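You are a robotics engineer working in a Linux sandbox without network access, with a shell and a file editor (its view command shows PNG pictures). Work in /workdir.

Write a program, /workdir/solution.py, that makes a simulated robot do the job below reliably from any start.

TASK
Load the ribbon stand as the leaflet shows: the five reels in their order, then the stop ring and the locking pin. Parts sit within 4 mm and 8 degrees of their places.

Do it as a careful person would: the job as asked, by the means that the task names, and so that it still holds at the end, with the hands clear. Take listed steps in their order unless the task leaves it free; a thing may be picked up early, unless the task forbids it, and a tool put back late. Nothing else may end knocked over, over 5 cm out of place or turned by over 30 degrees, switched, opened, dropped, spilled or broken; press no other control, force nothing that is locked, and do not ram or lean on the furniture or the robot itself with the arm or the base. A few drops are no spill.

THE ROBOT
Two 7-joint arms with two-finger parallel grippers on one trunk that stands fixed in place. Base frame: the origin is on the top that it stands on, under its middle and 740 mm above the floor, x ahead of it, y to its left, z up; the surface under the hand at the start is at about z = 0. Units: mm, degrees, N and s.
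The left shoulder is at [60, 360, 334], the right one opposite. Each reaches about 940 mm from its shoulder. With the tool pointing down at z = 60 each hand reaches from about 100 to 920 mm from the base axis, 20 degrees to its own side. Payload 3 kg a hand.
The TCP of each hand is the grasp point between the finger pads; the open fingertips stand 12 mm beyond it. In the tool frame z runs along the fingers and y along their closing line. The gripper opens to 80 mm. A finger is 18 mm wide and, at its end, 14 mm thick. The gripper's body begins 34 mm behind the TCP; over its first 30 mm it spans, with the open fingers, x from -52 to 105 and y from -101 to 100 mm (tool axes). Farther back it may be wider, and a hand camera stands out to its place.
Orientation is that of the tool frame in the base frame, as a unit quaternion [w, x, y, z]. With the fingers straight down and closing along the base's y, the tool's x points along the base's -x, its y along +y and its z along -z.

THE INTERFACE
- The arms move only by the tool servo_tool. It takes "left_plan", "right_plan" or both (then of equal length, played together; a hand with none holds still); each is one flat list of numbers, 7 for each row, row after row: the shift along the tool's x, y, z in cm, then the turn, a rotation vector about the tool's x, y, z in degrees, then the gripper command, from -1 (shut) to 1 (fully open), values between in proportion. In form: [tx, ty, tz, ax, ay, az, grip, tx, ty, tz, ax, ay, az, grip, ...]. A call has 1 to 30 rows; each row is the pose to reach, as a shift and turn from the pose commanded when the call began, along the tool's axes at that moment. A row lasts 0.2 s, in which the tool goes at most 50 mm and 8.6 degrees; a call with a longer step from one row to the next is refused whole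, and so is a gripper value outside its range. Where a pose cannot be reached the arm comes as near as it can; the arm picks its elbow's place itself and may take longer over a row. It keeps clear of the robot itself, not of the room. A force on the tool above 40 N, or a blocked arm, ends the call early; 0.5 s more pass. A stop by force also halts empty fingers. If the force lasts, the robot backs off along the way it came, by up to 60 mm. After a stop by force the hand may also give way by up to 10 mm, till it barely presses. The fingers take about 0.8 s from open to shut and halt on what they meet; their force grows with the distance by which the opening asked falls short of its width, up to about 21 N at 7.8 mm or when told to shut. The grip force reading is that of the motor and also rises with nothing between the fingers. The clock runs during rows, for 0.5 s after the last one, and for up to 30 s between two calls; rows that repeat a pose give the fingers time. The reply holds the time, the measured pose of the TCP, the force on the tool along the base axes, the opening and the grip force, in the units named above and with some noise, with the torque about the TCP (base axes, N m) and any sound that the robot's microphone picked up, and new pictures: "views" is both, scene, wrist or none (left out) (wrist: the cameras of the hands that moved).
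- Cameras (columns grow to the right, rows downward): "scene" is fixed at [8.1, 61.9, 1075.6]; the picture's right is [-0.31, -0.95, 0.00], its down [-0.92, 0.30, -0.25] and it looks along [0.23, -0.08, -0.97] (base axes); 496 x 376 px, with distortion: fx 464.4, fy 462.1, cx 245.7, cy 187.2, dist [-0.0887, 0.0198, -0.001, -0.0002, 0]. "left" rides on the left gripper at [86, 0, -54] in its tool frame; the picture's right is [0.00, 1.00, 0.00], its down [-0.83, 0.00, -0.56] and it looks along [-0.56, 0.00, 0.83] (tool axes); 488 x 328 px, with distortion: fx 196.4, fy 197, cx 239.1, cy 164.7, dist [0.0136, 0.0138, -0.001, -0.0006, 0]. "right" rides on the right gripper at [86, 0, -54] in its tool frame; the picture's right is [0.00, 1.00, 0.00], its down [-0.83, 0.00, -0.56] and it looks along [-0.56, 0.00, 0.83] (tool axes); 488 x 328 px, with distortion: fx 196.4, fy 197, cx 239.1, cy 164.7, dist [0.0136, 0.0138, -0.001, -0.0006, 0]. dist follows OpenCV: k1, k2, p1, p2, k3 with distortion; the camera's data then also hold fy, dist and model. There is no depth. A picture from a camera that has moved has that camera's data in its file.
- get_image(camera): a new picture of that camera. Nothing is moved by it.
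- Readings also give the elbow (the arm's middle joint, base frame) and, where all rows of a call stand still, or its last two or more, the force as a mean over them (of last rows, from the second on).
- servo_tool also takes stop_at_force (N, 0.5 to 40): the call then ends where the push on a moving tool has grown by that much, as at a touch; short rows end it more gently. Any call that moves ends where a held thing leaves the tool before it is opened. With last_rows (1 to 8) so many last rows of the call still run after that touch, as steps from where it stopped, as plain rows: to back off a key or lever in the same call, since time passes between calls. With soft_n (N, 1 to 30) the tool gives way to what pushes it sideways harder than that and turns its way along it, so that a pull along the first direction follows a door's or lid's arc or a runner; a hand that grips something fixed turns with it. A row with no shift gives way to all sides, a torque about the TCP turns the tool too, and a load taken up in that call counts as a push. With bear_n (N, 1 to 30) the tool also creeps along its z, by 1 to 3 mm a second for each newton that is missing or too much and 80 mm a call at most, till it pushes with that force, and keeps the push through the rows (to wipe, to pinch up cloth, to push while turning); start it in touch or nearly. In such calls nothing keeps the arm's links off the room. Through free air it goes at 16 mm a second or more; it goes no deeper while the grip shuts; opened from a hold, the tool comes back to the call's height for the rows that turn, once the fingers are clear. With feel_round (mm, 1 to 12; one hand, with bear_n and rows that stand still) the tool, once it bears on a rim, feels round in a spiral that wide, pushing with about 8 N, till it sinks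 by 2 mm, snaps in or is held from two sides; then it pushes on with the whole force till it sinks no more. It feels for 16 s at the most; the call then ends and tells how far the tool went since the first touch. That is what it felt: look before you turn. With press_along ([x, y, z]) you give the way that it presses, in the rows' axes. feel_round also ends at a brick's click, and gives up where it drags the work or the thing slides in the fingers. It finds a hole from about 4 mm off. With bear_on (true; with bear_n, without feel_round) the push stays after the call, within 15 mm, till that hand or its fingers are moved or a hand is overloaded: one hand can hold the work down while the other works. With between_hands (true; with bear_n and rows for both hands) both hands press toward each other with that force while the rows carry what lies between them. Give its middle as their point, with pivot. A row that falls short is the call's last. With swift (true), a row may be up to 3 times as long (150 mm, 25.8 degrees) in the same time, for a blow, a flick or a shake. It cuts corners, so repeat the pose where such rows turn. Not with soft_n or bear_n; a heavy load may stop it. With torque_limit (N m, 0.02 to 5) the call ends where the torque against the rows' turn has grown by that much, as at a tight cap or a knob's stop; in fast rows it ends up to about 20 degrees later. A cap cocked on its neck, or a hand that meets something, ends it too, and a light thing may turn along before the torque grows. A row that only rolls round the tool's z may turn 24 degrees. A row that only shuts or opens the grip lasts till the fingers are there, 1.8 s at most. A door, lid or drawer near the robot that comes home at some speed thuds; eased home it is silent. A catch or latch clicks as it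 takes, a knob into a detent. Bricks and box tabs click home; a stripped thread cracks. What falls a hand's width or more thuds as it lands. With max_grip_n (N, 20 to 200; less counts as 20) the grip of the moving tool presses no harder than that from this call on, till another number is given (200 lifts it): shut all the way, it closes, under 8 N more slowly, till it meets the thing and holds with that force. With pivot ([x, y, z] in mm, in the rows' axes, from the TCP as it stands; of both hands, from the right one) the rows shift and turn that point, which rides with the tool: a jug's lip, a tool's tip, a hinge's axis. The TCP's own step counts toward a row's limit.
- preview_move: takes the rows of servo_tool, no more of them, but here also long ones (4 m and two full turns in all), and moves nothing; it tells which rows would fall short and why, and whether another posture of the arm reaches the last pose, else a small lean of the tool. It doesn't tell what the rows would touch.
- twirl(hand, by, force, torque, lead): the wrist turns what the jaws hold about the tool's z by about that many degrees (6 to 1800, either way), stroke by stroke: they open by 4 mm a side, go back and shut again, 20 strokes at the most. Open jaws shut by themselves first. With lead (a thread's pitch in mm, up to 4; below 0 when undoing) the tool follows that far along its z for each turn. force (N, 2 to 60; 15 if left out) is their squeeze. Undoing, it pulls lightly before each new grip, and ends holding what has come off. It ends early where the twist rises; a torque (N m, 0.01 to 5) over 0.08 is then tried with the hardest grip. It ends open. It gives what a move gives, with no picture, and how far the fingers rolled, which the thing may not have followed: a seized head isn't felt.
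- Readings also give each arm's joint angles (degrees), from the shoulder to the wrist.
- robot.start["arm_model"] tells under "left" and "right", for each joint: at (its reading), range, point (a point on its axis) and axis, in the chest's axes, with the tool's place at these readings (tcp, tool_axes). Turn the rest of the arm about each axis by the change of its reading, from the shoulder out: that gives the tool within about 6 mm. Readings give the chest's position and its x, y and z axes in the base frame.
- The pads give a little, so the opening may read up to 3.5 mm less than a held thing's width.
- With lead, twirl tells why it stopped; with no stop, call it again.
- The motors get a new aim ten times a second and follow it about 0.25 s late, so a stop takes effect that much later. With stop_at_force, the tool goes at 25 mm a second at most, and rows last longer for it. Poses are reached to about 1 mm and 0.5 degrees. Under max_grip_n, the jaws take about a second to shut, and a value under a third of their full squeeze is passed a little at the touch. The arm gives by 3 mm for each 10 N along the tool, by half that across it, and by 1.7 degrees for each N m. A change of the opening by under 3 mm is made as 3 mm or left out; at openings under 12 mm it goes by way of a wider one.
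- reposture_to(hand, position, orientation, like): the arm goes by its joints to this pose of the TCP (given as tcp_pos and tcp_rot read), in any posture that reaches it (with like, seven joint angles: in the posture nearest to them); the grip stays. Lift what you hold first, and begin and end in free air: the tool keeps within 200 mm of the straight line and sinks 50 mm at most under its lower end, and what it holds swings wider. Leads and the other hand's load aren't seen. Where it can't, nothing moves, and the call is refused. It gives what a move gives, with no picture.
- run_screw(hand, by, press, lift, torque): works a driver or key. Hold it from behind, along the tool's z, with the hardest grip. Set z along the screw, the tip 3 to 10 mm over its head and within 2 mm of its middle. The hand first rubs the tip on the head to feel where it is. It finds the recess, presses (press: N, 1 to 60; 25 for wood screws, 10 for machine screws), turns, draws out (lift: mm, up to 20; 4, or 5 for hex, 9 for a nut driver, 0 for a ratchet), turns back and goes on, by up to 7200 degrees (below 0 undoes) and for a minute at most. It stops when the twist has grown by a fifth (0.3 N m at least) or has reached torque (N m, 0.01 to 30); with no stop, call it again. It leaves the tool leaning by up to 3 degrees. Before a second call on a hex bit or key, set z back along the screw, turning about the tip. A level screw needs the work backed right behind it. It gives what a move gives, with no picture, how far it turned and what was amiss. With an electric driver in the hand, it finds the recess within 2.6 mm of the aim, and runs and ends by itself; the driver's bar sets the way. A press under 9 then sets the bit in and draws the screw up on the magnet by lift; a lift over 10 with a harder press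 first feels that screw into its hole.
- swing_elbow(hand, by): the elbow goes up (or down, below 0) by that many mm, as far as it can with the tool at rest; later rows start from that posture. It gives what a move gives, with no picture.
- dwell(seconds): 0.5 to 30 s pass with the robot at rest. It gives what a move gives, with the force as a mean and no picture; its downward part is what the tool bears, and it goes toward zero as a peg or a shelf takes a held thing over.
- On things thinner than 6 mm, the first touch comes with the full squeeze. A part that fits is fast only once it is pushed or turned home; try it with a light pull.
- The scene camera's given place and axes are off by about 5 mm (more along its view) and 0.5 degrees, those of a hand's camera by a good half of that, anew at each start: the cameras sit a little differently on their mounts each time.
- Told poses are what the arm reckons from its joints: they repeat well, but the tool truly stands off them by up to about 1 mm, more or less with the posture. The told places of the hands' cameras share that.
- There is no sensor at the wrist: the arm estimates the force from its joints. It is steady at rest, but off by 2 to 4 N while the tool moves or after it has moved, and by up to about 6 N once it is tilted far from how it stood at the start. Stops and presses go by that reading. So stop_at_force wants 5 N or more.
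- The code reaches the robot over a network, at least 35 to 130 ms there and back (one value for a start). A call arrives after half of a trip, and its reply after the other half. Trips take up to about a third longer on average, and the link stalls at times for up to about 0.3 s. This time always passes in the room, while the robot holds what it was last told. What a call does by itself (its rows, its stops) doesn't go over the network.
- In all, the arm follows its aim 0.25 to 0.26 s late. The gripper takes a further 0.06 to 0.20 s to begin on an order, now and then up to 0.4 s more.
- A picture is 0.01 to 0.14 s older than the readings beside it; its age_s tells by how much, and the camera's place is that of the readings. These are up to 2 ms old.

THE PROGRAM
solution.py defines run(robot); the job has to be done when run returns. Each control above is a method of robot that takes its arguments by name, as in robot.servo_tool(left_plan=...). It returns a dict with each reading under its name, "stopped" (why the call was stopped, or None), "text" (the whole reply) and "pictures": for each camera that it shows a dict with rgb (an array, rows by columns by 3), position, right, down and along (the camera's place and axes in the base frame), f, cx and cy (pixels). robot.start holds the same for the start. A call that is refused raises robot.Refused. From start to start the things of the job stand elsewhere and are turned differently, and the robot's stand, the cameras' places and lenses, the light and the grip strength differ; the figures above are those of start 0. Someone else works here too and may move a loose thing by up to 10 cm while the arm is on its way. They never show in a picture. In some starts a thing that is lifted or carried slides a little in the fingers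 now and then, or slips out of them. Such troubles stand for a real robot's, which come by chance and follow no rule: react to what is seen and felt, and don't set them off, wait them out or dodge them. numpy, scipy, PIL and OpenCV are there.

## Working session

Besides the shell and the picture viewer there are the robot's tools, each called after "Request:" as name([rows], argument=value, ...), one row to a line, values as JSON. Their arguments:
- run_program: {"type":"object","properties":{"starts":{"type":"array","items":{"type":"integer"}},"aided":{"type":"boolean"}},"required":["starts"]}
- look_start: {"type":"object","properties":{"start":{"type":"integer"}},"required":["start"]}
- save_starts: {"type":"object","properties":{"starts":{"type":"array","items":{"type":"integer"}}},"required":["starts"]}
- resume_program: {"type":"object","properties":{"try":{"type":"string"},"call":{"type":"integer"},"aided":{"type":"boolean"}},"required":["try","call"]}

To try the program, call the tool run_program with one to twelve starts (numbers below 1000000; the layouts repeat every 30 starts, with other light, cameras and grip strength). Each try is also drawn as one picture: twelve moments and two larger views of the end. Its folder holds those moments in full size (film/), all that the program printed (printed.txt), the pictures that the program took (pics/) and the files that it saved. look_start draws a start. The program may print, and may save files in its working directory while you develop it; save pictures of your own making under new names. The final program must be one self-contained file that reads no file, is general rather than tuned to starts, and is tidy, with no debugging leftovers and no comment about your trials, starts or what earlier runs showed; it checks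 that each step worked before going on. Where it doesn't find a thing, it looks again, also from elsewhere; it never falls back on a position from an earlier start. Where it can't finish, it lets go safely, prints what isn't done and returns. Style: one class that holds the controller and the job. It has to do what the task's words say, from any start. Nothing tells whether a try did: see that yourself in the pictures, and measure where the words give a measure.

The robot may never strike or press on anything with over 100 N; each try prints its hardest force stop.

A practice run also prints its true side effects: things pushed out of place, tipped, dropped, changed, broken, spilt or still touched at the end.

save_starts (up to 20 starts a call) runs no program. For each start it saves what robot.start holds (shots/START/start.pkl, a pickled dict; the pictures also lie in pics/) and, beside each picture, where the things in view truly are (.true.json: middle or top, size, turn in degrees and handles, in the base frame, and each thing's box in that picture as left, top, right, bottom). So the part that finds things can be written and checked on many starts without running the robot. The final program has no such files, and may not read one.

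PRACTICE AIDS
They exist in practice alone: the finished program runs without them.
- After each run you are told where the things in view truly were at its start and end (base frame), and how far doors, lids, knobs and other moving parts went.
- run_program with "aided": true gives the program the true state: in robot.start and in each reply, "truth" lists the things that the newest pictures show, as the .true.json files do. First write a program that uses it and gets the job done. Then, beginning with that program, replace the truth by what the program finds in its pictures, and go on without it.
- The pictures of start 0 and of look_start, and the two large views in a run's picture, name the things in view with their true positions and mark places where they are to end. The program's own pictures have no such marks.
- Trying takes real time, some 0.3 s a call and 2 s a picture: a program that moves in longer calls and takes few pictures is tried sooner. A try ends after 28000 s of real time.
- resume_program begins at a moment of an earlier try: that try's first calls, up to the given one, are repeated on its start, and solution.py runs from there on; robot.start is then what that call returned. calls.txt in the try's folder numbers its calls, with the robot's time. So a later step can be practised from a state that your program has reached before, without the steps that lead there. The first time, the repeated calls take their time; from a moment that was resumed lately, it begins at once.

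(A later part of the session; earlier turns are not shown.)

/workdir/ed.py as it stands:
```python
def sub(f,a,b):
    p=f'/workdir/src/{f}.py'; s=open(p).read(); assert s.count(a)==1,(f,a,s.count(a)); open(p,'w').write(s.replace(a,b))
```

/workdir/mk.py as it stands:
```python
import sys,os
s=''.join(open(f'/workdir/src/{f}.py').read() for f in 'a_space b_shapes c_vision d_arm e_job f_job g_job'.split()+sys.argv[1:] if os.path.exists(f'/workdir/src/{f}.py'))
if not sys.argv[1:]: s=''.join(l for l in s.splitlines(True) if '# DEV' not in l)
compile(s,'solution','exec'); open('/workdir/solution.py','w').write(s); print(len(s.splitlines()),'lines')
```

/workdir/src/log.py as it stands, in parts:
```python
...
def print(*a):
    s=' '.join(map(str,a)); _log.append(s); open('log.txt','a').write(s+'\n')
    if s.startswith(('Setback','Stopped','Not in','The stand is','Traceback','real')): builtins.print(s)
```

```bash
cd /workdir && export OMP_NUM_THREADS=1 OPENBLAS_NUM_THREADS=1 && (timeout 560 python3 feas.py "range(30,45)" > f1.txt 2>&1 & timeout 560 python3 feas.py "range(45,60)" > f2.txt 2>&1; wait) ; cat f1.txt f2.txt
```

```text
30 [372.9 -68.6] yaw 35: r2.0/0.2 r0.5/0.2 l1.1/0.5 l0.9/0.5 l2.0/0.5 r1.1/0.5 inf(detour inf -> 5.8 [520. 360.] n8) drag 4.1 (np.float64(114.64439392693426), 0) [-37.5  81.8]/0.4 t23
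31 [278.4 -91.1] yaw -42: l3.1/0.3 l1.5/0.3 l0.5/0.3 l1.9/0.3 l1.8/0.3 r2.4/0.8 l7.6(45, 0)/0.4 t7
32 [332.3 -67. ] yaw 28: r2.4/0.5 r0.6/0.3 l1.1/0.5 r1.2/0.3 l2.4/0.5 r1.2/0.5 r1.3(90, 0)/0.4 t4
33 [ 323.3 -116.6] yaw -155: l7.3/0.9 l1.8/0.9 l0.6/0.9 l1.6/0.9 l20.9(detour 7.5 right [ 90 -50] o42 -> 0.6 [500. 280.] n8)/0.9 l4.0/0.9 inf(detour 5.8 right [ 0 20] o35 -> 6.0 [320. 320.] n8) drag 9.5 (np.float64(42.68602509695557), 15) [47.8 44.1]/0.3 t113
34 [279.4 -94.5] yaw 156: r4.1/1.0 r2.3/1.0 l1.2/0.7 l1.6/0.7 l2.7/0.7 r2.9/1.1 inf(detour 10.5 left [140   0] o37 -> 6.6 [560. 300.] n8) drag 4.3 (np.float64(26.762671113335884), 0) [80.4 40.5]/0.5 t33
35 [323.8 -87.1] yaw 159: l2.9/0.7 l1.8/0.7 l0.7/0.6 r2.2/0.9 l2.7/0.6 r2.3/0.9 r6.3(45, 0)/0.5 t8
36 [311.8 -93.6] yaw 167: l3.8/0.6 l2.6/0.6 l0.7/0.6 l2.3/0.6 l2.1/0.6 r3.2/0.9 inf(detour 7.1 left [90  0] o62 -> 6.5 [540. 280.] n8) drag 8.0 (np.float64(309.57088019252734), 0) [ 25.5 -30.8]/0.5 t26
37 [ 366.3 -136.7] yaw -98: l5.6/0.3 l1.0/0.3 l0.5/0.3 l1.4/0.3 r16.4(detour 7.4 right [270 -50] o42 -> 0.5 [500. 300.] n16)/0.6 l2.8/1.6 inf(detour inf -> 6.2 [320. 320.] n8) drag 6.6 (np.float64(43.24728805153854), 0) [65.6 61.7]/0.3 t80
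38 [ 301.4 -108.1] yaw 158: l3.3/0.7 l2.0/0.7 l0.6/0.6 l1.9/0.6 l1.9/0.6 r3.1/0.9 inf(detour 12.6 right [270 -50] o62 -> 6.4 [400. 400.] n8) drag 7.0 (np.float64(14.343514748028394), 15) [87.2 22.3]/0.5 t26
39 [274.1 -95.4] yaw -3: r2.9/0.7 l1.3/0.4 l0.5/0.4 l0.7/0.4 l3.6/0.4 l1.2/0.5 r9.2(30, 0)/0.5 t5
40 [230.7 -93.4] yaw 146: r4.2/1.2 r2.6/1.2 l1.6/1.0 l2.2/1.0 l2.5/1.0 r3.2/1.2 r7.2(40, 0)/0.5 t9
41 [284.4 -75.2] yaw 15: r2.4/0.8 r0.6/0.8 l1.1/0.5 r1.1/0.4 l2.8/0.4 r1.1/0.5 r1.3(90, 0)/0.4 t4
42 [357.7 -45.2] yaw 156: l1.3/1.0 r1.3/0.7 l1.3/1.0 r1.3/0.7 l2.7/0.9 r1.3/0.9 r1.9(90, 0)/0.2 t5
43 [313.9 -68.3] yaw -18: l2.7/0.3 r1.1/0.6 l1.1/0.3 r5.0/0.5 l17.6(detour 4.2 left [90 20] o43 -> 1.1 [500. 300.] n8)/0.3 r1.2/0.6 r7.1(30, 0)/0.3 t47
44 [368.5 -44.8] yaw -175: r3.5/0.9 r1.8/0.9 l1.2/0.6 l1.0/0.6 l1.9/0.6 r2.4/0.9 r18.7(detour 10.4 right [ 10 -35] o36 -> 6.4 [560. 340.] n8) drag 13.1 (np.float64(405.7377086619608), 30) [27.9 28.6]/0.5 t55
45 [275.7 -44.7] yaw 144: r3.2/1.4 r1.3/1.3 l2.7/1.5 r1.9/1.1 l4.0/1.2 r2.0/2.0 r2.3(75, 0)/0.8 t10
46 [279.6 -79.7] yaw -145: r7.1/1.2 l2.9/0.9 l0.8/0.9 l1.4/0.9 l2.1/0.9 l4.7/1.8 r7.4(40, 0)/0.5 t10
47 [349.4   6.2] yaw 25: l1.1/0.5 r1.2/0.3 l1.1/0.5 r1.1/0.3 l1.2/0.5 r2.2/0.5 inf(detour 6.9 right [160   0] o37 -> 5.3 [ 400. -440.] n8) drag 7.5 (np.float64(276.64294423585545), 0) [  4.6 -39.7]/0.4 t17
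48 [ 363.7 -120.4] yaw -97: l3.7/0.3 l0.5/0.3 l0.6/0.3 l0.5/0.3 l2.9/0.3 l1.5/1.6 r8.3(35, 0)/0.5 t7
49 [ 255.6 -137.4] yaw 152: r4.5/1.0 l1.3/0.7 l0.6/0.7 l1.0/0.7 l3.8/0.7 l1.3/0.9 inf(detour 10.7 left [130   0] o38 -> 6.9 [540. 280.] n8) drag 4.9 (np.float64(57.11484847632585), 0) [48.9 75.6]/0.2 t26
50 [262.3 -89.9] yaw 22: l2.4/0.5 r1.5/0.8 l1.1/0.5 l0.7/0.5 l2.8/0.5 r1.8/0.5 inf(detour 3.0 left [0 0] o35 -> 5.9 [440. -40.] n8) drag 8.5 (np.float64(263.77780035374417), 0) [ -9.8 -89.5]/0.5 t14
51 [342.2 -34.1] yaw 42: l1.1/0.5 r1.1/0.2 l1.0/0.5 r1.1/0.2 l2.4/0.5 r1.1/0.5 inf(detour inf -> 5.9 [320. 420.] n8) drag 5.0 (np.float64(47.61161873742803), 0) [60.7 66.5]/0.5 t29
52 [247.7 -22.6] yaw -10: l1.2/0.5 r1.2/0.8 l1.1/0.5 r1.4/0.5 l16.9(detour 3.9 left [270  20] o42 -> 0.6 [400.  60.] n16)/0.4 r2.8/0.6 inf(detour 10.5 right [150  20] o37 -> 6.2 [500. 340.] n8) drag inf/0.3 t42
53 [320.  -82.1] yaw 17: r2.3/0.8 r0.6/0.6 l1.1/0.4 r1.1/0.4 l3.4/0.4 r1.1/0.5 r1.3(90, 0)/0.4 t4
54 [292.1 -87.4] yaw -165: l5.4/0.9 l1.8/0.9 l0.6/0.9 l1.8/0.9 l1.9/0.9 l3.0/0.9 r8.0(50, 0)/0.5 t9
55 [297.9 -79.7] yaw -110: l4.0/0.4 l2.1/0.4 l0.5/0.4 l0.8/0.4 l1.8/0.3 l4.6/2.0 l7.2(35, 0)/0.3 t7
56 [285.2 -71.2] yaw 6: r2.3/0.7 r0.6/0.7 l1.1/0.4 r1.2/0.4 l2.4/0.4 r1.2/0.5 r6.7(40, 0)/0.4 t4
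57 [ 197.  -127.4] yaw 139: l5.9/0.9 l2.4/0.9 l0.7/0.9 l2.2/0.9 l20.0(detour 7.9 right [270 -50] o42 -> 0.6 [380. -80.] n8)/0.9 r3.8/1.2 r6.9(35, 0)/0.5 t64
58 [ 327.9 -154.9] yaw -178: l5.7/1.0 l1.9/1.0 l0.6/1.0 l1.5/1.0 l21.0(detour 7.5 right [270 -65] o42 -> 0.6 [500. 240.] n8)/0.9 l4.8/0.8 r4.4(75, 0)/0.5 t50
59 [241.5 -60.3] yaw 160: l3.1/1.2 l2.5/1.2 l1.2/1.2 l2.0/1.2 l2.9/1.1 r2.5/1.4 r2.9(90, 0)/0.5 t8
```

```bash
cd /workdir && python3 -c "
import pickle
S=pickle.load(open('runs/027_start89/states.pkl','rb')); print(sorted(S))" ; grep "Setback\|^\[" runs/027_start89/log.txt | head -30; echo "/workdir/runs/027_start89 103" > resume.txt; python3 mk.py truth spy log resume; ls runs | tail -5
```

```text
[4, 13, 26, 30, 33, 36, 39, 41, 44, 47, 48, 59, 73, 79, 80, 94, 103, 112]
[4] t7 survey
[13] t17 pick red reel left cost 2.6 key [0 0] open 72 tool z [ 2.1 -0.2 -9.8]
[26] t58 hang red reel left cost 1.0
Setback: the red reel is not seen well in the fingers.
[30] t64 hang red reel left cost 1.1
Setback: the red reel is not seen well in the fingers.
[33] t67 hang red reel left cost 1.5
Setback: the red reel is not seen well in the fingers.
[36] t70 hang red reel left cost 2.4
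Setback: the red reel is not seen well in the fingers.
[39] t73 set_down
Setback: the hand met something on its way.
[42] t114 set_down
Setback: the hand met something on its way.
[45] t153 set_down
Setback: the hand met something on its way.
Setback: the red reel slipped out of the fingers.
[49] t192 survey
[59] t208 pick red reel left cost 5.0 key [  0 180] open 72 tool z [ 2.   0.  -9.8]
[73] t255 hang red reel left cost 3.6
Setback: the red reel slipped out of the fingers.
Setback: the hand met something on its way.
[82] t269 survey
Setback: no grip can bring the red reel to the stand.
[94] t285 survey
Setback: no grip can bring the red reel to the stand.
[103] t325 survey
Setback: no grip can bring the red reel to the stand.
[112] t368 clear_away
1578 lines
027_start88
027_start89
027_start90
027_start91
028_start82
```

Request:
resume_program(try="027_start89", call=103, aided=true)

```text
start 89: the program ran to its end; ended at 430 s after 27 calls; force stops 0; side effects: none; picture: runs/029_start89/film.png
truly, at the start (base frame, mm): ribbon stand middle [244.0, -60.0, 59.0], turned 160.0 degrees; red ribbon reel middle [428.0, -357.0, 39.0], turned 174.0 degrees; gold ribbon reel middle [322.0, 99.0, 39.0], turned -179.0 degrees; green ribbon reel middle [352.0, -259.0, 39.0], turned 174.0 degrees; pink ribbon reel middle [411.0, 190.0, 39.0], turned -179.0 degrees; blue ribbon reel middle [259.0, -341.0, 39.0], turned 174.0 degrees; stop ring middle [237.0, 97.0, 30.0], turned -179.0 degrees; locking pin middle [266.0, 188.0, 28.0], turned -89.0 degrees; stand leaflet middle [615.0, -80.0, 133.0], turned -90.0 degrees; parts board middle [348.0, -304.0, 8.0], turned -96.0 degrees; parts board middle [326.0, 149.0, 8.0], turned -89.0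 degrees
truly, at the end (base frame, mm): ribbon stand middle [240.0, -58.0, 59.0], turned 160.0 degrees; red ribbon reel middle [141.0, -10.0, 23.0], turned -7.0 degrees; gold ribbon reel middle [322.0, 99.0, 39.0], turned -179.0 degrees; green ribbon reel middle [352.0, -259.0, 39.0], turned 176.0 degrees; pink ribbon reel middle [411.0, 190.0, 39.0], turned -179.0 degrees; blue ribbon reel middle [259.0, -341.0, 39.0], turned 178.0 degrees; stop ring middle [237.0, 97.0, 30.0], turned -179.0 degrees; locking pin middle [266.0, 188.0, 28.0], turned -89.0 degrees
Setback: the red reel has moved.
Not in place: red reel, gold reel, green reel, pink reel, blue reel, stop ring, locking pin.
real 188 cpu 134 calls 27 pics 8
```

```bash
cd /workdir && cat runs/029_start89/log.txt | cut -c1-220
```

```text
[0] t325 survey
   [9] furn leaflet n4 share 0.78 ratio 0.64 area 47279 [0.78, 0.77, 30272.0, 30742.0] d[-0.7  0.8  1.7 -0.1 -0.1  0.1]
   [9] furn board n4 share 0.80 ratio 0.96 area 30168 [0.8, 0.8, 28904.0, 28903.0] d[-0.3  0.1 -2.6  0.  -0.2 -0.3]
   [9] furn board n4 share 0.97 ratio 0.96 area 27903 [0.97, 0.98, 26910.0, 26909.0] d[ 0.1  0.4 -1.8  0.1  0.2  0.2]
   [9] furn stand n4 share 0.84 ratio 0.70 area 18020 [0.84, 0.84, 12670.0, 12670.0] d[-0.6  0.7  1.6 -0.1  0.1  0.1] ERR[-2.1  0.1  1.6] yaw 0.2
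   [9] loose* red reel n4 share 0.73 ratio 0.29 area 2433 [0.43, 0.43, 0.73, 0.56, 0.46, 0.5, 0.64, 0.59, 328.0, 302.0, 713.0, 693.0, 477.0, 367.0, 718.0, 774.0] ERR[-1.4  0.5  0.6] tilt 0.2/180
   [9] loose* gold reel n4 share 0.72 ratio 0.46 area 1482 [0.72, 0.71, 0.49, 0.73, 0.72, 0.72, 0.53, 0.63, 684.0, 677.0, 184.0, 678.0, 662.0, 678.0, 370.0, 688.0] ERR[-0.7  1.4 -1.2] tilt 89.9/90
   [9] loose* green reel n4 share 0.84 ratio 0.45 area 1732 [0.84, 0.84, 0.44, 0.45, 0.83, 0.84, 0.42, 0.42, 781.0, 785.0, 293.0, 357.0, 780.0, 782.0, 479.0, 384.0] ERR[-1.2 -0.2 -0. ] tilt 89.9/90
   [9] loose* pink reel n4 share 0.81 ratio 0.40 area 1397 [0.81, 0.82, 0.48, 0.61, 0.82, 0.81, 0.46, 0.53, 562.0, 562.0, 46.0, 399.0, 566.0, 564.0, 234.0, 333.0] ERR[-1.3  1.9 -2.5] tilt 90.0/90
   [9] loose* blue reel n4 share 0.84 ratio 0.52 area 2089 [0.84, 0.84, 0.34, 0.38, 0.83, 0.83, 0.39, 0.43, 1084.0, 1016.0, 429.0, 305.0, 1086.0, 1063.0, 606.0, 499.0] ERR[-1.3 -0.  -0. ] tilt 89.8/90
   [9] loose* stop ring n4 share 0.72 ratio 0.68 area 476 [0.67, 0.72, 0.65, 0.64, 0.7, 0.7, 0.48, 0.71, 325.0, 325.0, 334.0, 326.0, 311.0, 316.0, 291.0, 309.0] ERR[-1.3  1.7 -4.3] tilt 90.0/90
   [9] loose* locking pin n4 share 0.76 ratio 0.62 area 306 [0.59, 0.76, 0.76, 0.76, 0.5, 0.59, 0.62, 0.67, 144.0, 189.0, 186.0, 188.0, 157.0, 203.0, 200.0, 203.0] ERR[-2.1  0.9 -2.3] tilt 0.0/0
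[9] t338 drag red reel right cost 24.1 key [145.5 -60. ] open 13 tool z [-4.9 -7.1 -5. ]
   [12] loose red reel n1 share 0.96 ratio 0.44 area 1555 [0.96, 0.95, 0.91, 0.91, 688.0, 669.0, 681.0, 676.0] d[-0.4 -0.8  2.   0.   0.1  0.1] ERR[ 0.5 -0.4  1. ] tilt 0.1/180
   [14] loose red reel n2 share 0.96 ratio 0.47 area 4292 [0.96, 0.96, 0.94, 0.95, 2028.0, 2005.0, 2028.0, 2024.0] d[-0.1 -0.1  0.2 -0.  -0.1 -0.1] ERR[ 0.7 -0.4  1.1] tilt 0.2/180
   [16] loose red reel n3 share 0.97 ratio 0.47 area 7901 [0.97, 0.97, 0.96, 0.96, 3676.0, 3825.0, 3678.0, 3678.0] d[-0.1  0.1 -0.   0.  -0.1  0. ] ERR[ 0.7 -0.3  1.2] tilt 0.3/180
   [18] glide STOP left [-0.2 -0.1 -7.4] force [ 2.3 -1.1  2.3]
   [19] glide ok left [ 0.1  0.9 -1.5] force [ 0.8 -2.7  9.8]
[21] t392 drag red reel right cost 35.0 key [ 65.1 -45. ] open 13 tool z [-3.  -6.4 -7.1]
   [25] loose red reel n1 share 0.76 ratio 0.52 area 1531 [0.3, 0.76, 0.36, 0.65, 385.0, 799.0, 200.0, 697.0] d[  13.    -4.7    7.2 -179.9   -0.1    0.4] ERR[-4.  -0.5 -7.7] tilt 0.1/156
Setback: the red reel has moved.
[25] t426 clear_away
Not in place: red reel, gold reel, green reel, pink reel, blue reel, stop ring, locking pin.
real 188 cpu 134 calls 27 pics 8
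```

View /workdir/runs/029_start89/film.png

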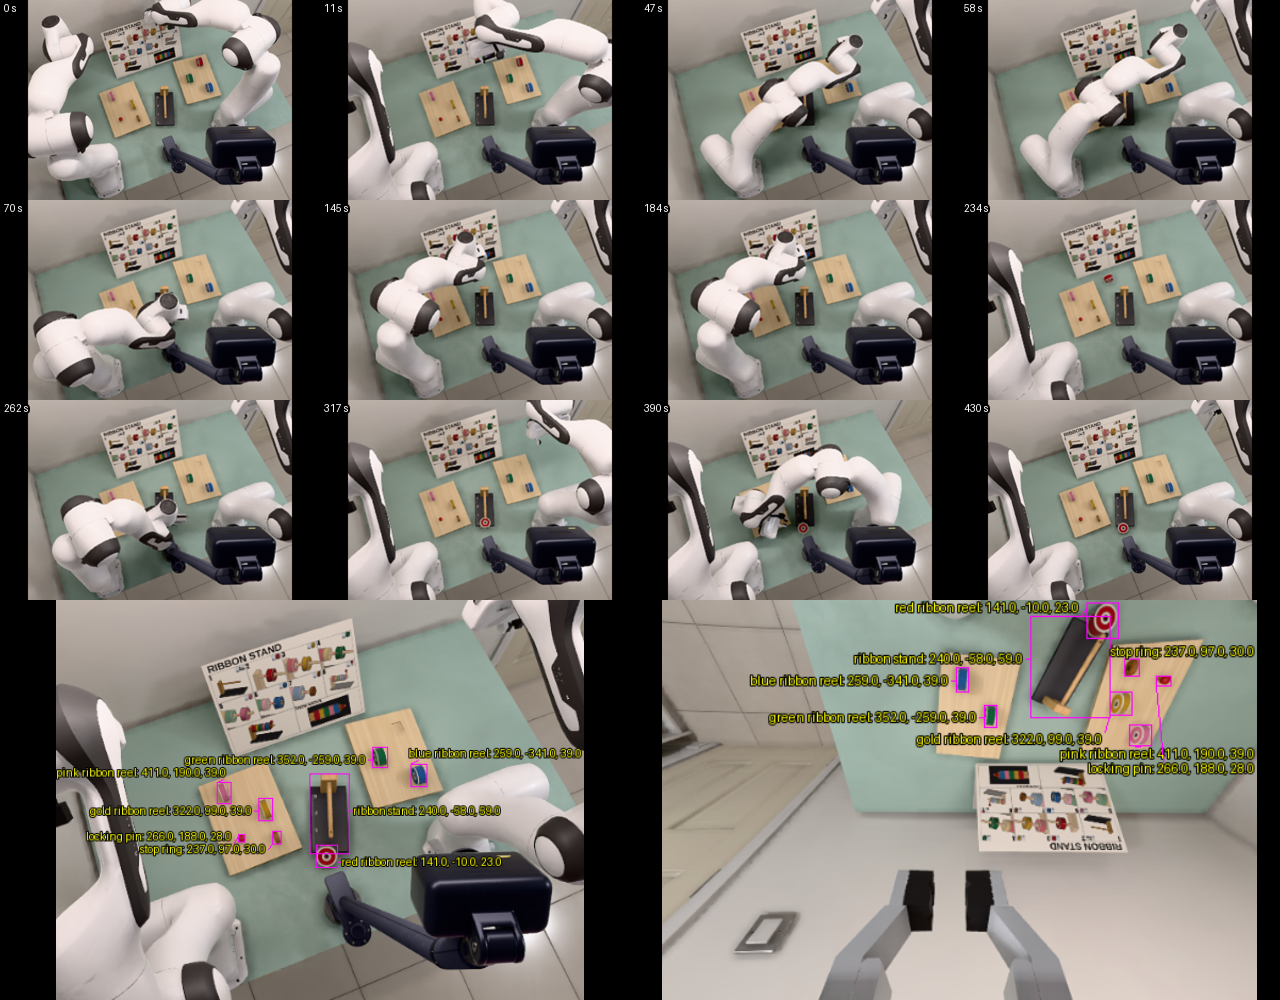

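```bash
cd /workdir && python3 -c "
import pickle
S=pickle.load(open('runs/029_start89/states.pkl','rb')); print(sorted(S))"; tail -5 runs/029_start89/calls.txt | cut -c1-200; head -3 runs/029_start89/calls.txt | cut -c1-200
python3 - <<'E'
from ed import sub
sub('resume',"path,call=open('/workdir/resume.txt').read().split(); BASE=int(call)","path,call,*rest=open('/workdir/resume.txt').read().split(); BASE=int(call)")
sub('resume',"    L.park_both=lambda: None\n","    L.park_both=lambda: None\n    if rest: L.setbacks=int(rest[0])\n")
E
```

```text
[103, 112, 124]
126 424.7 s reposture_to
127 425.7 s servo_tool
128 425.8 s get_image
129 427.8 s reposture_to
130 429.7 s reposture_to
1 1.4 s servo_tool
2 3.0 s servo_tool
3 5.0 s reposture_to
```

```bash
cd /workdir && echo "/workdir/runs/029_start89 124 2" > resume.txt; python3 mk.py truth spy log resume
```

```text
1579 lines
```

Request:
resume_program(try="029_start89", call=124, aided=true)

```text
start 89: the program ran to its end; ended at 1056 s after 350 calls; force stops 0; side effects: none; picture: runs/030_start89/film.png
truly, at the start (base frame, mm): ribbon stand middle [244.0, -60.0, 59.0], turned 160.0 degrees; red ribbon reel middle [428.0, -357.0, 39.0], turned 174.0 degrees; gold ribbon reel middle [322.0, 99.0, 39.0], turned -179.0 degrees; green ribbon reel middle [352.0, -259.0, 39.0], turned 174.0 degrees; pink ribbon reel middle [411.0, 190.0, 39.0], turned -179.0 degrees; blue ribbon reel middle [259.0, -341.0, 39.0], turned 174.0 degrees; stop ring middle [237.0, 97.0, 30.0], turned -179.0 degrees; locking pin middle [266.0, 188.0, 28.0], turned -89.0 degrees; stand leaflet middle [615.0, -80.0, 133.0], turned -90.0 degrees; parts board middle [348.0, -304.0, 8.0], turned -96.0 degrees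; parts board middle [326.0, 149.0, 8.0], turned -89.0 degrees
truly, at the end (base frame, mm): ribbon stand middle [240.0, -58.0, 59.0], turned 160.0 degrees; red ribbon reel middle [298.0, -79.0, 95.0], turned 70.0 degrees; gold ribbon reel middle [276.0, -71.0, 95.0], turned -110.0 degrees; green ribbon reel middle [255.0, -63.0, 95.0], turned -110.0 degrees; pink ribbon reel middle [233.0, -55.0, 95.0], turned -109.0 degrees; blue ribbon reel middle [211.0, -48.0, 95.0], turned 70.0 degrees; stop ring middle [194.0, -41.0, 95.0], turned -110.0 degrees; locking pin middle [180.0, -35.0, 114.0], turned -65.0 degrees
Setback: the red reel has moved.
Setback: the blue reel slipped out of the fingers.
Setback: the stop ring did not go onto the rod.
The stand is loaded.
real 770 cpu 217 calls 350 pics 66
```

```bash
cd /workdir && grep "Setback\|^\[" runs/030_start89/log.txt | cut -c1-200; grep -n -B14 "did not go onto" runs/030_start89/log.txt | cut -c1-220; cat r4.py r7.py
```

```text
[0] t392 drag red reel right cost 26.1 key [ 65.1 -45. ] open 13 tool z [-3.  -6.4 -7.1]
Setback: the red reel has moved.
[8] t433 pick red reel right cost 10.6 key [260 -50] open 77 tool z [-3.9 -6.6 -6.4]
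[20] t482 set_down
[24] t496 release
[28] t501 pick red reel left cost 2.7 key [0 0] open 72 tool z [  0.   0. -10.]
[44] t528 hang red reel left cost 2.9
[52] t544 release
[56] t548 push_home red reel
[67] t573 push_home red reel
[73] t583 pick gold reel left cost 2.4 key [0 0] open 72 tool z [  0.  -0. -10.]
[85] t604 hang gold reel left cost 0.9
[92] t617 release
[96] t621 push_home gold reel
[104] t636 push_home gold reel
[107] t638 pick green reel left cost 1.1 key [0 0] open 72 tool z [  0.   0. -10.]
[120] t659 hang green reel left cost 1.0
[128] t674 release
[132] t678 push_home green reel
[140] t692 push_home green reel
[143] t694 pick pink reel left cost 1.8 key [0 0] open 72 tool z [ -0.   0. -10.]
[155] t713 hang pink reel left cost 0.9
[163] t727 release
[167] t731 push_home pink reel
[175] t745 push_home pink reel
[178] t747 pick blue reel left cost 2.6 key [0 0] open 72 tool z [-2.1  0.2 -9.8]
Setback: the blue reel slipped out of the fingers.
[194] t772 survey
[206] t789 pick blue reel left cost 8.9 key [140 -50] open 72 tool z [-2.7 -7.2 -6.4]
[220] t844 set_down
[225] t864 release
[229] t869 pick blue reel left cost 2.2 key [0 0] open 72 tool z [ -0.  -0. -10.]
[241] t887 hang blue reel left cost 1.8
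[249] t903 release
[253] t907 push_home blue reel
[261] t920 push_home blue reel
[264] t922 pick stop ring right cost 2.4 key [0 0] open 52 tool z [ -0.   -0.7 -10. ]
[279] t947 hang stop ring right cost 1.6
Setback: the stop ring did not go onto the rod.
[287] t960 hang stop ring right cost 2.2
[294] t970 release
[298] t975 push_home stop ring
[309] t993 push_home stop ring
[312] t995 pick locking pin right cost 3.4 key [90  0] open 36 tool z [ -0.   0. -10.]
[327] t1024 insert_pin right cost 2.1
[338] t1039 release
[342] t1043 push_home locking pin
[348] t1052 clear_away
125-   [259] glide STOP left [ 3.2 -1.4 -0.2] force [-2.1  0.6  2. ]
126-[261] t920 push_home blue reel
127-   [264] furn stand n1 share 0.79 ratio 0.32 area 23451 [0.79, 0.25, 7571.0, 10108.0] d[ 0.1  0.2  1.8  0.2  0.3 -0.1] ERR[-0.2  0.4  1.8] yaw 0.2
128-   [264] rod blue reel n1 share 0.83 ratio 0.74 area 3153 [0.83, 0.84, 2344.0, 2345.0] seat[ 0.4 -0.   0.   0.  -0.1  0.1] ERR[0.8 0.6 1.8] tilt 90.3/90
129-[264] t922 pick stop ring right cost 2.4 key [0 0] open 52 tool z [ -0.   -0.7 -10. ]
130-   [270] loose stop ring n1 share 0.95 ratio 0.97 area 552 [0.95, 0.94, 0.95, 0.94, 538.0, 552.0, 546.0, 554.0] d[0.2 1.9 1.  0.  3.9 1.2] ERR[ 1.   0.5 -2.9] tilt 90.0/90
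131-   [272] loose stop ring n2 share 0.95 ratio 0.97 area 2332 [0.95, 0.95, 0.95, 0.96, 2260.0, 2262.0, 2257.0, 2261.0] d[1.1 0.1 3.  0.  0.  0.6] ERR[ 1.1 -0.6  0.1] tilt 90.0/90
132-   [274] loose stop ring n3 share 0.97 ratio 0.97 area 6991 [0.97, 0.97, 0.97, 0.98, 6752.0, 6763.0, 6691.0, 6705.0] d[-0.1  0.  -0.1 -0.  -0.1 -0.2] ERR[ 1.2 -0.5 -0.1] tilt 90.1/90
133-[279] t947 hang stop ring right cost 1.6
134-   [281] held stop ring n1 share 0.97 ratio 0.94 area 4652 [0.97, 0.97, 4369.0, 4372.0] d[-0.4 -0.   0.3  0.   0.   0.8] ERR[ 1.6  0.  -0.6] tilt 90.0/90
135-   [281] furn stand n1 share 0.95 ratio 0.55 area 22266 [0.95, 0.11, 12161.0, 6547.0] d[-0.6 -0.5  0.1  0.   0.2 -0.1] ERR[0.6 0.5 0.1] yaw 0.2
136-   [283] held stop ring n1 share 0.84 ratio 0.93 area 4294 [0.84, 0.85, 3999.0, 4003.0] d[ 0.2 -0.1  0.2  0.  -0.9  0.3] ERR[1.8 0.2 0.2] tilt 90.8/90
137-   [283] furn stand n2 share 0.95 ratio 0.59 area 92609 [0.95, 0.31, 54696.0, 35692.0] d[ 0.1 -0.   0.1  0.   0.1  0. ] ERR[0.6 0.5 0.1] yaw 0.2
138-   [285] glide STOP left [13.1 -4.2 -0.8] force [ 0.5 -1.4  2.4]
139:Setback: the stop ring did not go onto the rod.
from devlib import *
np.set_printoptions(suppress=True,linewidth=190,precision=1)
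for path in sorted(glob.glob('/workdir/runs/*')):
    if int(path.split('/')[-1][:3])<int(sys.argv[1]) or not os.path.exists(path+'/calls.pkl'): continue
    st,C=pickle.load(open(path+'/calls.pkl','rb')); T={}
    for n,k,r in C:
        if not isinstance(r,str):
            for t in r.get('truth') or []: T[t['name']]=t
    if 'locking pin' not in T or T['locking pin']['centre'][2]<100: continue
    S=inv(true_pose(T['ribbon stand']))
    loc=lambda n: carry(S,np.array([T[n]['centre']],float))[0]
    names=['red ribbon reel','gold ribbon reel','green ribbon reel','pink ribbon reel','blue ribbon reel','stop ring']
    print(path[-11:],'pin',loc('locking pin'),'tilt',T['locking pin']['tilt'],'x-err',np.array([loc(n)[0] for n in names])-[-62,-39,-16,7,30,49],[T[n]['tilt'] for n in names])
print(T['locking pin'])
from devlib import *
np.set_printoptions(suppress=True,linewidth=190,precision=0)
n=0
for path in sorted(glob.glob('/workdir/runs/*')):
    if int(path.split('/')[-1][:3])<12 or not os.path.exists(path+'/calls.pkl'): continue
    st,C=pickle.load(open(path+'/calls.pkl','rb')); T={}; H=[]; n+=1
    for nme,k,r in C:
        if not isinstance(r,str):
            for t in r.get('truth') or []: T[t['name']]=t
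        H.append(dict(T))
    for i,(nme,k,r) in enumerate(C):
        if not isinstance(r,str) and 'left the tool' in (r.get('stopped') or ''):
            h='left' if 'left_plan' in k or k.get('hand')=='left' else 'right'
            prev=[q for _,_,q in C[:i] if not isinstance(q,str) and h+'_tcp_pos' in q][-2]; 
            nm=min((x for x in H[i-2] if 'reel' in x or 'ring' in x or 'pin' in x),key=lambda x:norm(np.subtract(H[i-2][x]['centre'],prev[h+'_tcp_pos'])))
            e=H[min(i+9,len(H)-1)][nm]; S=inv(true_pose(H[i]['ribbon stand']))
            print(path[-11:],i+1,nme[:5],nm[:6],'tool',np.array(r[h+'_tcp_pos']),'landed',e['centre'],'tilt',e['tilt'],'in stand',carry(S,np.array([e['centre']]))[0,:2])
print(n)
```

```bash
cd /workdir && python3 mk.py truth spy log
```

```text
1565 lines
```

Request:
run_program(starts=[120,94,96,97,103,107,109,111,98,93,112,104], aided=true)

```text
start 120: the program ran to its end; ended at 565 s after 295 calls; force stops 0; side effects: none; picture: runs/031_start120/film.png
truly, at the start (base frame, mm): ribbon stand middle [373.0, -66.0, 59.0], turned 35.0 degrees; red ribbon reel middle [445.0, -362.0, 39.0], turned -180.0 degrees; gold ribbon reel middle [335.0, 110.0, 39.0], turned 180.0 degrees; green ribbon reel middle [359.0, -273.0, 39.0], turned -180.0 degrees; pink ribbon reel middle [425.0, 200.0, 39.0], turned 180.0 degrees; blue ribbon reel middle [275.0, -364.0, 39.0], turned -180.0 degrees; stop ring middle [250.0, 110.0, 30.0], turned 180.0 degrees; locking pin middle [447.0, 275.0, 10.0], turned -90.0 degrees; stand leaflet middle [615.0, -80.0, 133.0], turned -90.0 degrees; parts board middle [359.0, -318.0, 8.0], turned -90.0 degrees; parts board middle [340.0, 160.0, 8.0], turned -90.0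 degrees
truly, at the end (base frame, mm): ribbon stand middle [373.0, -65.0, 59.0], turned 35.0 degrees; red ribbon reel middle [322.0, -101.0, 95.0], turned -55.0 degrees; gold ribbon reel middle [341.0, -88.0, 95.0], turned -55.0 degrees; green ribbon reel middle [360.0, -75.0, 95.0], turned 125.0 degrees; pink ribbon reel middle [379.0, -61.0, 95.0], turned 125.0 degrees; blue ribbon reel middle [398.0, -48.0, 95.0], turned 125.0 degrees; stop ring middle [413.0, -37.0, 95.0], turned -55.0 degrees; locking pin middle [427.0, -30.0, 114.0], turned 102.0 degrees
Setback: the locking pin has moved.
Setback: the locking pin has moved.
The stand is loaded.
real 968 cpu 126 calls 295 pics 58

start 94: the program ran to its end; ended at 580 s after 296 calls; force stops 0; side effects: none; picture: runs/031_start94/film.png
truly, at the start (base frame, mm): ribbon stand middle [280.0, -95.0, 59.0], turned 156.0 degrees; red ribbon reel middle [427.0, -373.0, 39.0], turned 177.0 degrees; gold ribbon reel middle [323.0, 97.0, 39.0], turned -175.0 degrees; green ribbon reel middle [346.0, -279.0, 39.0], turned 177.0 degrees; pink ribbon reel middle [405.0, 194.0, 39.0], turned -175.0 degrees; blue ribbon reel middle [257.0, -365.0, 39.0], turned 177.0 degrees; stop ring middle [239.0, 90.0, 30.0], turned -175.0 degrees; locking pin middle [466.0, 238.0, 10.0], turned 171.0 degrees; stand leaflet middle [615.0, -80.0, 133.0], turned -90.0 degrees; parts board middle [344.0, -324.0, 8.0], turned -93.0 degrees; parts board middle [324.0, 147.0, 8.0], turned -85.0 degrees
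truly, at the end (base frame, mm): ribbon stand middle [280.0, -95.0, 59.0], turned 156.0 degrees; red ribbon reel middle [337.0, -120.0, 95.0], turned 66.0 degrees; gold ribbon reel middle [316.0, -111.0, 95.0], turned -114.0 degrees; green ribbon reel middle [295.0, -101.0, 95.0], turned -114.0 degrees; pink ribbon reel middle [274.0, -92.0, 95.0], turned -114.0 degrees; blue ribbon reel middle [253.0, -83.0, 95.0], turned -114.0 degrees; stop ring middle [235.0, -75.0, 95.0], turned -114.0 degrees; locking pin middle [221.0, -69.0, 114.0], turned -30.0 degrees
Setback: the locking pin has moved.
Setback: the locking pin has moved.
The stand is loaded.
real 999 cpu 138 calls 296 pics 61

start 96: the program ran to its end; ended at 541 s after 307 calls; force stops 0; side effects: none; picture: runs/031_start96/film.png
truly, at the start (base frame, mm): ribbon stand middle [313.0, -93.0, 59.0], turned 167.0 degrees; red ribbon reel middle [434.0, -380.0, 39.0], turned -176.0 degrees; gold ribbon reel middle [297.0, 120.0, 39.0], turned -180.0 degrees; green ribbon reel middle [343.0, -296.0, 39.0], turned -176.0 degrees; pink ribbon reel middle [387.0, 210.0, 39.0], turned -180.0 degrees; blue ribbon reel middle [265.0, -392.0, 39.0], turned -176.0 degrees; stop ring middle [212.0, 119.0, 30.0], turned -180.0 degrees; locking pin middle [370.0, 38.0, 10.0], turned -94.0 degrees; stand leaflet middle [615.0, -94.0, 133.0], turned -90.0 degrees
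truly, at the end (base frame, mm): ribbon stand middle [313.0, -93.0, 59.0], turned 167.0 degrees; red ribbon reel middle [373.0, -107.0, 95.0], turned -103.0 degrees; gold ribbon reel middle [351.0, -102.0, 95.0], turned -103.0 degrees; green ribbon reel middle [329.0, -97.0, 95.0], turned -103.0 degrees; pink ribbon reel middle [306.0, -92.0, 95.0], turned -103.0 degrees; blue ribbon reel middle [284.0, -87.0, 95.0], turned -103.0 degrees; stop ring middle [265.0, -82.0, 95.0], turned -103.0 degrees; locking pin middle [250.0, -79.0, 114.0], turned -127.0 degrees
Setback: the locking pin slipped out of the fingers.
The stand is loaded.
real 745 cpu 78 calls 307 pics 63

start 97: the program ran to its end; ended at 675 s after 330 calls; force stops 0; side effects: none; picture: runs/031_start97/film.png
truly, at the start (base frame, mm): ribbon stand middle [367.0, -135.0, 59.0], turned -98.0 degrees; red ribbon reel middle [389.0, -439.0, 39.0], turned 178.0 degrees; gold ribbon reel middle [285.0, 60.0, 39.0], turned 180.0 degrees; green ribbon reel middle [308.0, -346.0, 39.0], turned 178.0 degrees; pink ribbon reel middle [375.0, 150.0, 39.0], turned 180.0 degrees; blue ribbon reel middle [219.0, -432.0, 39.0], turned 178.0 degrees; stop ring middle [200.0, 60.0, 30.0], turned -180.0 degrees; locking pin middle [277.0, 227.0, 10.0], turned -96.0 degrees; stand leaflet middle [565.0, -130.0, 133.0], turned -90.0 degrees; parts board middle [290.0, 110.0, 8.0], turned -90.0 degrees
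truly, at the end (base frame, mm): ribbon stand middle [367.0, -135.0, 59.0], turned -98.0 degrees; red ribbon reel middle [375.0, -74.0, 95.0], turned 172.0 degrees; gold ribbon reel middle [372.0, -97.0, 95.0], turned 172.0 degrees; green ribbon reel middle [369.0, -120.0, 95.0], turned -8.0 degrees; pink ribbon reel middle [366.0, -142.0, 95.0], turned -8.0 degrees; blue ribbon reel middle [363.0, -165.0, 95.0], turned -8.0 degrees; stop ring middle [360.0, -184.0, 95.0], turned -8.0 degrees; locking pin middle [356.0, -199.0, 114.0], turned 104.0 degrees
Setback: the locking pin has moved.
The stand is loaded.
real 1293 cpu 228 calls 330 pics 63

start 103: the program ran to its end; ended at 1024 s after 453 calls; force stops 0; side effects: none; picture: runs/031_start103/film.png
truly, at the start (base frame, mm): ribbon stand middle [316.0, -68.0, 59.0], turned -18.0 degrees; red ribbon reel middle [389.0, -375.0, 39.0], turned 179.0 degrees; gold ribbon reel middle [315.0, 176.0, 39.0], turned -90.0 degrees; green ribbon reel middle [306.0, -283.0, 39.0], turned 179.0 degrees; pink ribbon reel middle [225.0, 266.0, 39.0], turned -90.0 degrees; blue ribbon reel middle [219.0, -371.0, 39.0], turned 179.0 degrees; stop ring middle [314.0, 91.0, 30.0], turned -90.0 degrees; locking pin middle [423.0, 202.0, 10.0], turned 80.0 degrees; stand leaflet middle [565.0, -80.0, 133.0], turned -90.0 degrees; parts board middle [265.0, 181.0, 8.0], turned 0.0 degrees; parts board middle [305.0, -328.0, 8.0], turned -91.0 degrees
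truly, at the end (base frame, mm): ribbon stand middle [316.0, -68.0, 59.0], turned -18.0 degrees; red ribbon reel middle [257.0, -49.0, 95.0], turned -108.0 degrees; gold ribbon reel middle [279.0, -56.0, 95.0], turned 72.0 degrees; green ribbon reel middle [300.0, -63.0, 95.0], turned -102.0 degrees; pink ribbon reel middle [322.0, -70.0, 95.0], turned -108.0 degrees; blue ribbon reel middle [344.0, -77.0, 95.0], turned 72.0 degrees; stop ring middle [362.0, -83.0, 95.0], turned -108.0 degrees; locking pin middle [376.0, -87.0, 114.0], turned -108.0 degrees
Setback: the blue reel slipped out of the fingers.
Setback: the blue reel has moved.
Setback: no grip can bring the blue reel to the stand.
Setback: the stop ring was not found.
Setback: the stop ring was not found.
Setback: no grip can bring the stop ring to the stand.
The stand is loaded.
real 2269 cpu 602 calls 453 pics 93

start 107: the program ran to its end; ended at 1056 s after 434 calls; force stops 0; side effects: none; picture: runs/031_start107/film.png
truly, at the start (base frame, mm): ribbon stand middle [351.0, 8.0, 59.0], turned 25.0 degrees; red ribbon reel middle [441.0, -260.0, 39.0], turned -176.0 degrees; gold ribbon reel middle [314.0, 206.0, 39.0], turned 179.0 degrees; green ribbon reel middle [351.0, -175.0, 39.0], turned -176.0 degrees; pink ribbon reel middle [405.0, 294.0, 39.0], turned 179.0 degrees; blue ribbon reel middle [272.0, -271.0, 39.0], turned -176.0 degrees; stop ring middle [229.0, 207.0, 30.0], turned 179.0 degrees; locking pin middle [480.0, 147.0, 8.0], turned -65.0 degrees; stand leaflet middle [615.0, 20.0, 133.0], turned -90.0 degrees; parts board middle [320.0, 256.0, 8.0], turned -91.0 degrees
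truly, at the end (base frame, mm): ribbon stand middle [351.0, 8.0, 59.0], turned 25.0 degrees; red ribbon reel middle [294.0, -18.0, 95.0], turned 114.0 degrees; gold ribbon reel middle [315.0, -9.0, 96.0], turned 115.0 degrees; green ribbon reel middle [336.0, 1.0, 95.0], turned 115.0 degrees; pink ribbon reel middle [357.0, 11.0, 95.0], turned -65.0 degrees; blue ribbon reel middle [378.0, 20.0, 95.0], turned 114.0 degrees; stop ring middle [395.0, 28.0, 95.0], turned 115.0 degrees; locking pin middle [409.0, 34.0, 114.0], turned -29.0 degrees
Setback: the stop ring slipped out of the fingers.
Setback: the stop ring has moved.
Setback: there is no room for the fingers round the stop ring.
Setback: the stop ring slipped out of the fingers.
Setback: the stop ring is not seen where it was.
Setback: the locking pin has moved.
Setback: there is no room for the fingers round the locking pin.
Setback: there is no room for the fingers round the locking pin.
The stand is loaded.
real 2300 cpu 676 calls 434 pics 88

start 109: the program ran to its end; ended at 546 s after 300 calls; force stops 0; side effects: none; picture: runs/031_start109/film.png
truly, at the start (base frame, mm): ribbon stand middle [257.0, -136.0, 59.0], turned 152.0 degrees; red ribbon reel middle [435.0, -420.0, 39.0], turned 176.0 degrees; gold ribbon reel middle [331.0, 53.0, 39.0], turned -171.0 degrees; green ribbon reel middle [357.0, -324.0, 39.0], turned 176.0 degrees; pink ribbon reel middle [406.0, 156.0, 39.0], turned -171.0 degrees; blue ribbon reel middle [266.0, -407.0, 39.0], turned 176.0 degrees; stop ring middle [247.0, 40.0, 30.0], turned -171.0 degrees; locking pin middle [481.0, 103.0, 10.0], turned 170.0 degrees; stand leaflet middle [615.0, -130.0, 133.0], turned -90.0 degrees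; parts board middle [354.0, -369.0, 8.0], turned -94.0 degrees; parts board middle [329.0, 103.0, 8.0], turned -81.0 degrees
truly, at the end (base frame, mm): ribbon stand middle [257.0, -137.0, 59.0], turned 152.0 degrees; red ribbon reel middle [311.0, -166.0, 95.0], turned -118.0 degrees; gold ribbon reel middle [291.0, -155.0, 95.0], turned -118.0 degrees; green ribbon reel middle [271.0, -144.0, 95.0], turned -118.0 degrees; pink ribbon reel middle [251.0, -133.0, 95.0], turned -118.0 degrees; blue ribbon reel middle [230.0, -122.0, 95.0], turned 62.0 degrees; stop ring middle [214.0, -113.0, 95.0], turned -118.0 degrees; locking pin middle [199.0, -108.0, 114.0], turned -57.0 degrees
Setback: the locking pin has moved.
Setback: the locking pin has moved.
The stand is loaded.
real 824 cpu 95 calls 300 pics 61

start 111: the program ran to its end; ended at 839 s after 368 calls; force stops 0; side effects: none; picture: runs/031_start111/film.png
truly, at the start (base frame, mm): ribbon stand middle [342.0, -34.0, 59.0], turned 42.0 degrees; red ribbon reel middle [429.0, -318.0, 39.0], turned -173.0 degrees; gold ribbon reel middle [339.0, 162.0, 39.0], turned -177.0 degrees; green ribbon reel middle [334.0, -239.0, 39.0], turned -173.0 degrees; pink ribbon reel middle [424.0, 257.0, 39.0], turned -177.0 degrees; blue ribbon reel middle [260.0, -339.0, 39.0], turned -173.0 degrees; stop ring middle [254.0, 157.0, 30.0], turned -177.0 degrees; locking pin middle [489.0, 250.0, 10.0], turned 180.0 degrees; stand leaflet middle [609.0, -30.0, 133.0], turned -89.0 degrees; parts board middle [341.0, 212.0, 8.0], turned -87.0 degrees
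truly, at the end (base frame, mm): ribbon stand middle [343.0, -34.0, 59.0], turned 42.0 degrees; red ribbon reel middle [296.0, -75.0, 95.0], turned 132.0 degrees; gold ribbon reel middle [313.0, -60.0, 95.0], turned -48.0 degrees; green ribbon reel middle [331.0, -45.0, 95.0], turned 132.0 degrees; pink ribbon reel middle [348.0, -30.0, 95.0], turned -48.0 degrees; blue ribbon reel middle [365.0, -14.0, 95.0], turned 132.0 degrees; stop ring middle [379.0, -2.0, 95.0], turned -48.0 degrees; locking pin middle [391.0, 8.0, 114.0], turned 96.0 degrees
Setback: the pink reel has slid in the fingers.
Setback: the locking pin has moved.
Setback: the locking pin has moved.
Setback: the locking pin has moved.
Setback: the locking pin has moved.
Setback: there is no room for the fingers round the locking pin.
Setback: the locking pin has moved.
Setback: the locking pin has moved.
Setback: the locking pin has moved.
The stand is loaded.
real 1758 cpu 394 calls 368 pics 76

start 98: the program ran to its end; ended at 960 s after 214 calls; force stops 0; side effects: none; picture: runs/031_start98/film.png
truly, at the start (base frame, mm): ribbon stand middle [301.0, -107.0, 59.0], turned 158.0 degrees; red ribbon reel middle [434.0, -370.0, 39.0], turned -174.0 degrees; gold ribbon reel middle [330.0, 125.0, 39.0], turned -173.0 degrees; green ribbon reel middle [339.0, -290.0, 39.0], turned -174.0 degrees; pink ribbon reel middle [408.0, 225.0, 39.0], turned -173.0 degrees; blue ribbon reel middle [265.0, -389.0, 39.0], turned -174.0 degrees; stop ring middle [246.0, 114.0, 30.0], turned -173.0 degrees; locking pin middle [317.0, -27.0, 10.0], turned 89.0 degrees; stand leaflet middle [609.0, -74.0, 133.0], turned -91.0 degrees; parts board middle [329.0, 175.0, 8.0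], turned -83.0 degrees
truly, at the end (base frame, mm): ribbon stand middle [301.0, -107.0, 59.0], turned 158.0 degrees; red ribbon reel middle [292.0, -148.0, 27.0], turned 151.0 degrees; green ribbon reel middle [339.0, -290.0, 39.0], turned -174.0 degrees; blue ribbon reel middle [265.0, -389.0, 39.0], turned -174.0 degrees; locking pin middle [317.0, -27.0, 10.0], turned 89.0 degrees; parts board middle [344.0, -335.0, 8.0], turned -84.0 degrees; stand leaflet middle [609.0, -74.0, 133.0], turned -91.0 degrees; parts board middle [329.0, 175.0, 8.0], turned -83.0 degrees
Setback: the red reel slipped out of the fingers.
Setback: the red reel has moved.
Setback: the red reel has moved.
Setback: the red reel has moved.
Setback: the red reel has moved.
Setback: the red reel has moved.
Setback: the red reel has moved.
Setback: the red reel has moved.
Setback: the red reel has moved.
Setback: there is no room for the fingers round the red reel.
Setback: the red reel has moved.
Setback: the red reel has moved.
Setback: the hand fell short of its goal.
Stopped: the hand fell short of its goal.
Not in place: red reel, gold reel, green reel, pink reel, blue reel, stop ring, locking pin.
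real 3501 cpu 1990 calls 214 pics 51

start 93: the program ran to its end; ended at 727 s after 416 calls; force stops 0; side effects: none; picture: runs/031_start93/film.png
truly, at the start (base frame, mm): ribbon stand middle [323.0, -116.0, 59.0], turned -155.0 degrees; red ribbon reel middle [388.0, -410.0, 39.0], turned 180.0 degrees; gold ribbon reel middle [275.0, 55.0, 39.0], turned 177.0 degrees; green ribbon reel middle [303.0, -320.0, 39.0], turned 180.0 degrees; pink ribbon reel middle [369.0, 140.0, 39.0], turned 177.0 degrees; blue ribbon reel middle [218.0, -410.0, 39.0], turned 180.0 degrees; stop ring middle [190.0, 60.0, 30.0], turned 177.0 degrees; locking pin middle [285.0, 278.0, 10.0], turned -61.0 degrees; stand leaflet middle [559.0, -96.0, 133.0], turned -91.0 degrees; parts board middle [303.0, -365.0, 8.0], turned -90.0 degrees; parts board middle [282.0, 105.0, 8.0], turned -93.0 degrees
truly, at the end (base frame, mm): ribbon stand middle [322.0, -115.0, 59.0], turned -155.0 degrees; red ribbon reel middle [379.0, -90.0, 95.0], turned -65.0 degrees; gold ribbon reel middle [358.0, -99.0, 95.0], turned -66.0 degrees; green ribbon reel middle [337.0, -109.0, 95.0], turned -66.0 degrees; pink ribbon reel middle [316.0, -118.0, 95.0], turned -66.0 degrees; blue ribbon reel middle [295.0, -128.0, 95.0], turned 115.0 degrees; stop ring middle [278.0, -136.0, 95.0], turned -65.0 degrees; locking pin middle [263.0, -140.0, 114.0], turned -149.0 degrees
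Setback: the pin did not go into its hole.
Setback: the pin did not go into its hole.
Setback: the pin did not go into its hole.
The stand is loaded.
real 1325 cpu 211 calls 416 pics 68

start 112: the program ran to its end; ended at 999 s after 431 calls; force stops 0; side effects: none; picture: runs/031_start112/film.png
truly, at the start (base frame, mm): ribbon stand middle [249.0, -21.0, 59.0], turned -10.0 degrees; red ribbon reel middle [392.0, -330.0, 39.0], turned 179.0 degrees; gold ribbon reel middle [277.0, 169.0, 39.0], turned -174.0 degrees; green ribbon reel middle [308.0, -239.0, 39.0], turned 179.0 degrees; pink ribbon reel middle [357.0, 268.0, 39.0], turned -174.0 degrees; blue ribbon reel middle [222.0, -329.0, 39.0], turned 179.0 degrees; stop ring middle [192.0, 160.0, 30.0], turned -174.0 degrees; locking pin middle [284.0, 30.0, 16.0], turned -30.0 degrees; stand leaflet middle [565.0, -30.0, 133.0], turned -90.0 degrees; parts board middle [277.0, 219.0, 8.0], turned -84.0 degrees
truly, at the end (base frame, mm): ribbon stand middle [249.0, -21.0, 59.0], turned -10.0 degrees; red ribbon reel middle [188.0, -11.0, 95.0], turned 80.0 degrees; gold ribbon reel middle [210.0, -15.0, 95.0], turned -100.0 degrees; green ribbon reel middle [233.0, -19.0, 95.0], turned 80.0 degrees; pink ribbon reel middle [256.0, -23.0, 95.0], turned -100.0 degrees; blue ribbon reel middle [278.0, -27.0, 95.0], turned 80.0 degrees; stop ring middle [297.0, -30.0, 95.0], turned 80.0 degrees; locking pin middle [312.0, -32.0, 114.0], turned 43.0 degrees
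Setback: the locking pin has moved.
Setback: no grip can bring the locking pin to the stand.
Setback: the locking pin has moved.
Setback: the locking pin has moved.
Setback: the locking pin has moved.
Setback: no grip can bring the locking pin to the stand.
Setback: the pin did not go into its hole.
The stand is loaded.
real 1825 cpu 379 calls 431 pics 77

start 104: the program ran to its end; ended at 509 s after 283 calls; force stops 0; side effects: none; picture: runs/031_start104/film.png
truly, at the start (base frame, mm): ribbon stand middle [369.0, -44.0, 59.0], turned -175.0 degrees; red ribbon reel middle [438.0, -379.0, 39.0], turned -177.0 degrees; gold ribbon reel middle [335.0, 110.0, 39.0], turned 180.0 degrees; green ribbon reel middle [348.0, -294.0, 39.0], turned -177.0 degrees; pink ribbon reel middle [425.0, 200.0, 39.0], turned 180.0 degrees; blue ribbon reel middle [268.0, -389.0, 39.0], turned -177.0 degrees; stop ring middle [250.0, 110.0, 30.0], turned -180.0 degrees; locking pin middle [261.0, 406.0, 10.0], turned 1.0 degrees; stand leaflet middle [616.0, -102.0, 133.0], turned -91.0 degrees; parts board middle [340.0, 160.0, 8.0], turned -90.0 degrees
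truly, at the end (base frame, mm): ribbon stand middle [369.0, -44.0, 59.0], turned -175.0 degrees; red ribbon reel middle [431.0, -39.0, 95.0], turned 95.0 degrees; gold ribbon reel middle [408.0, -41.0, 95.0], turned -85.0 degrees; green ribbon reel middle [385.0, -43.0, 95.0], turned -85.0 degrees; pink ribbon reel middle [362.0, -45.0, 95.0], turned -85.0 degrees; blue ribbon reel middle [339.0, -47.0, 95.0], turned -85.0 degrees; stop ring middle [320.0, -49.0, 95.0], turned -85.0 degrees; locking pin middle [305.0, -50.0, 114.0], turned -55.0 degrees
The stand is loaded.
real 1047 cpu 152 calls 283 pics 56
```

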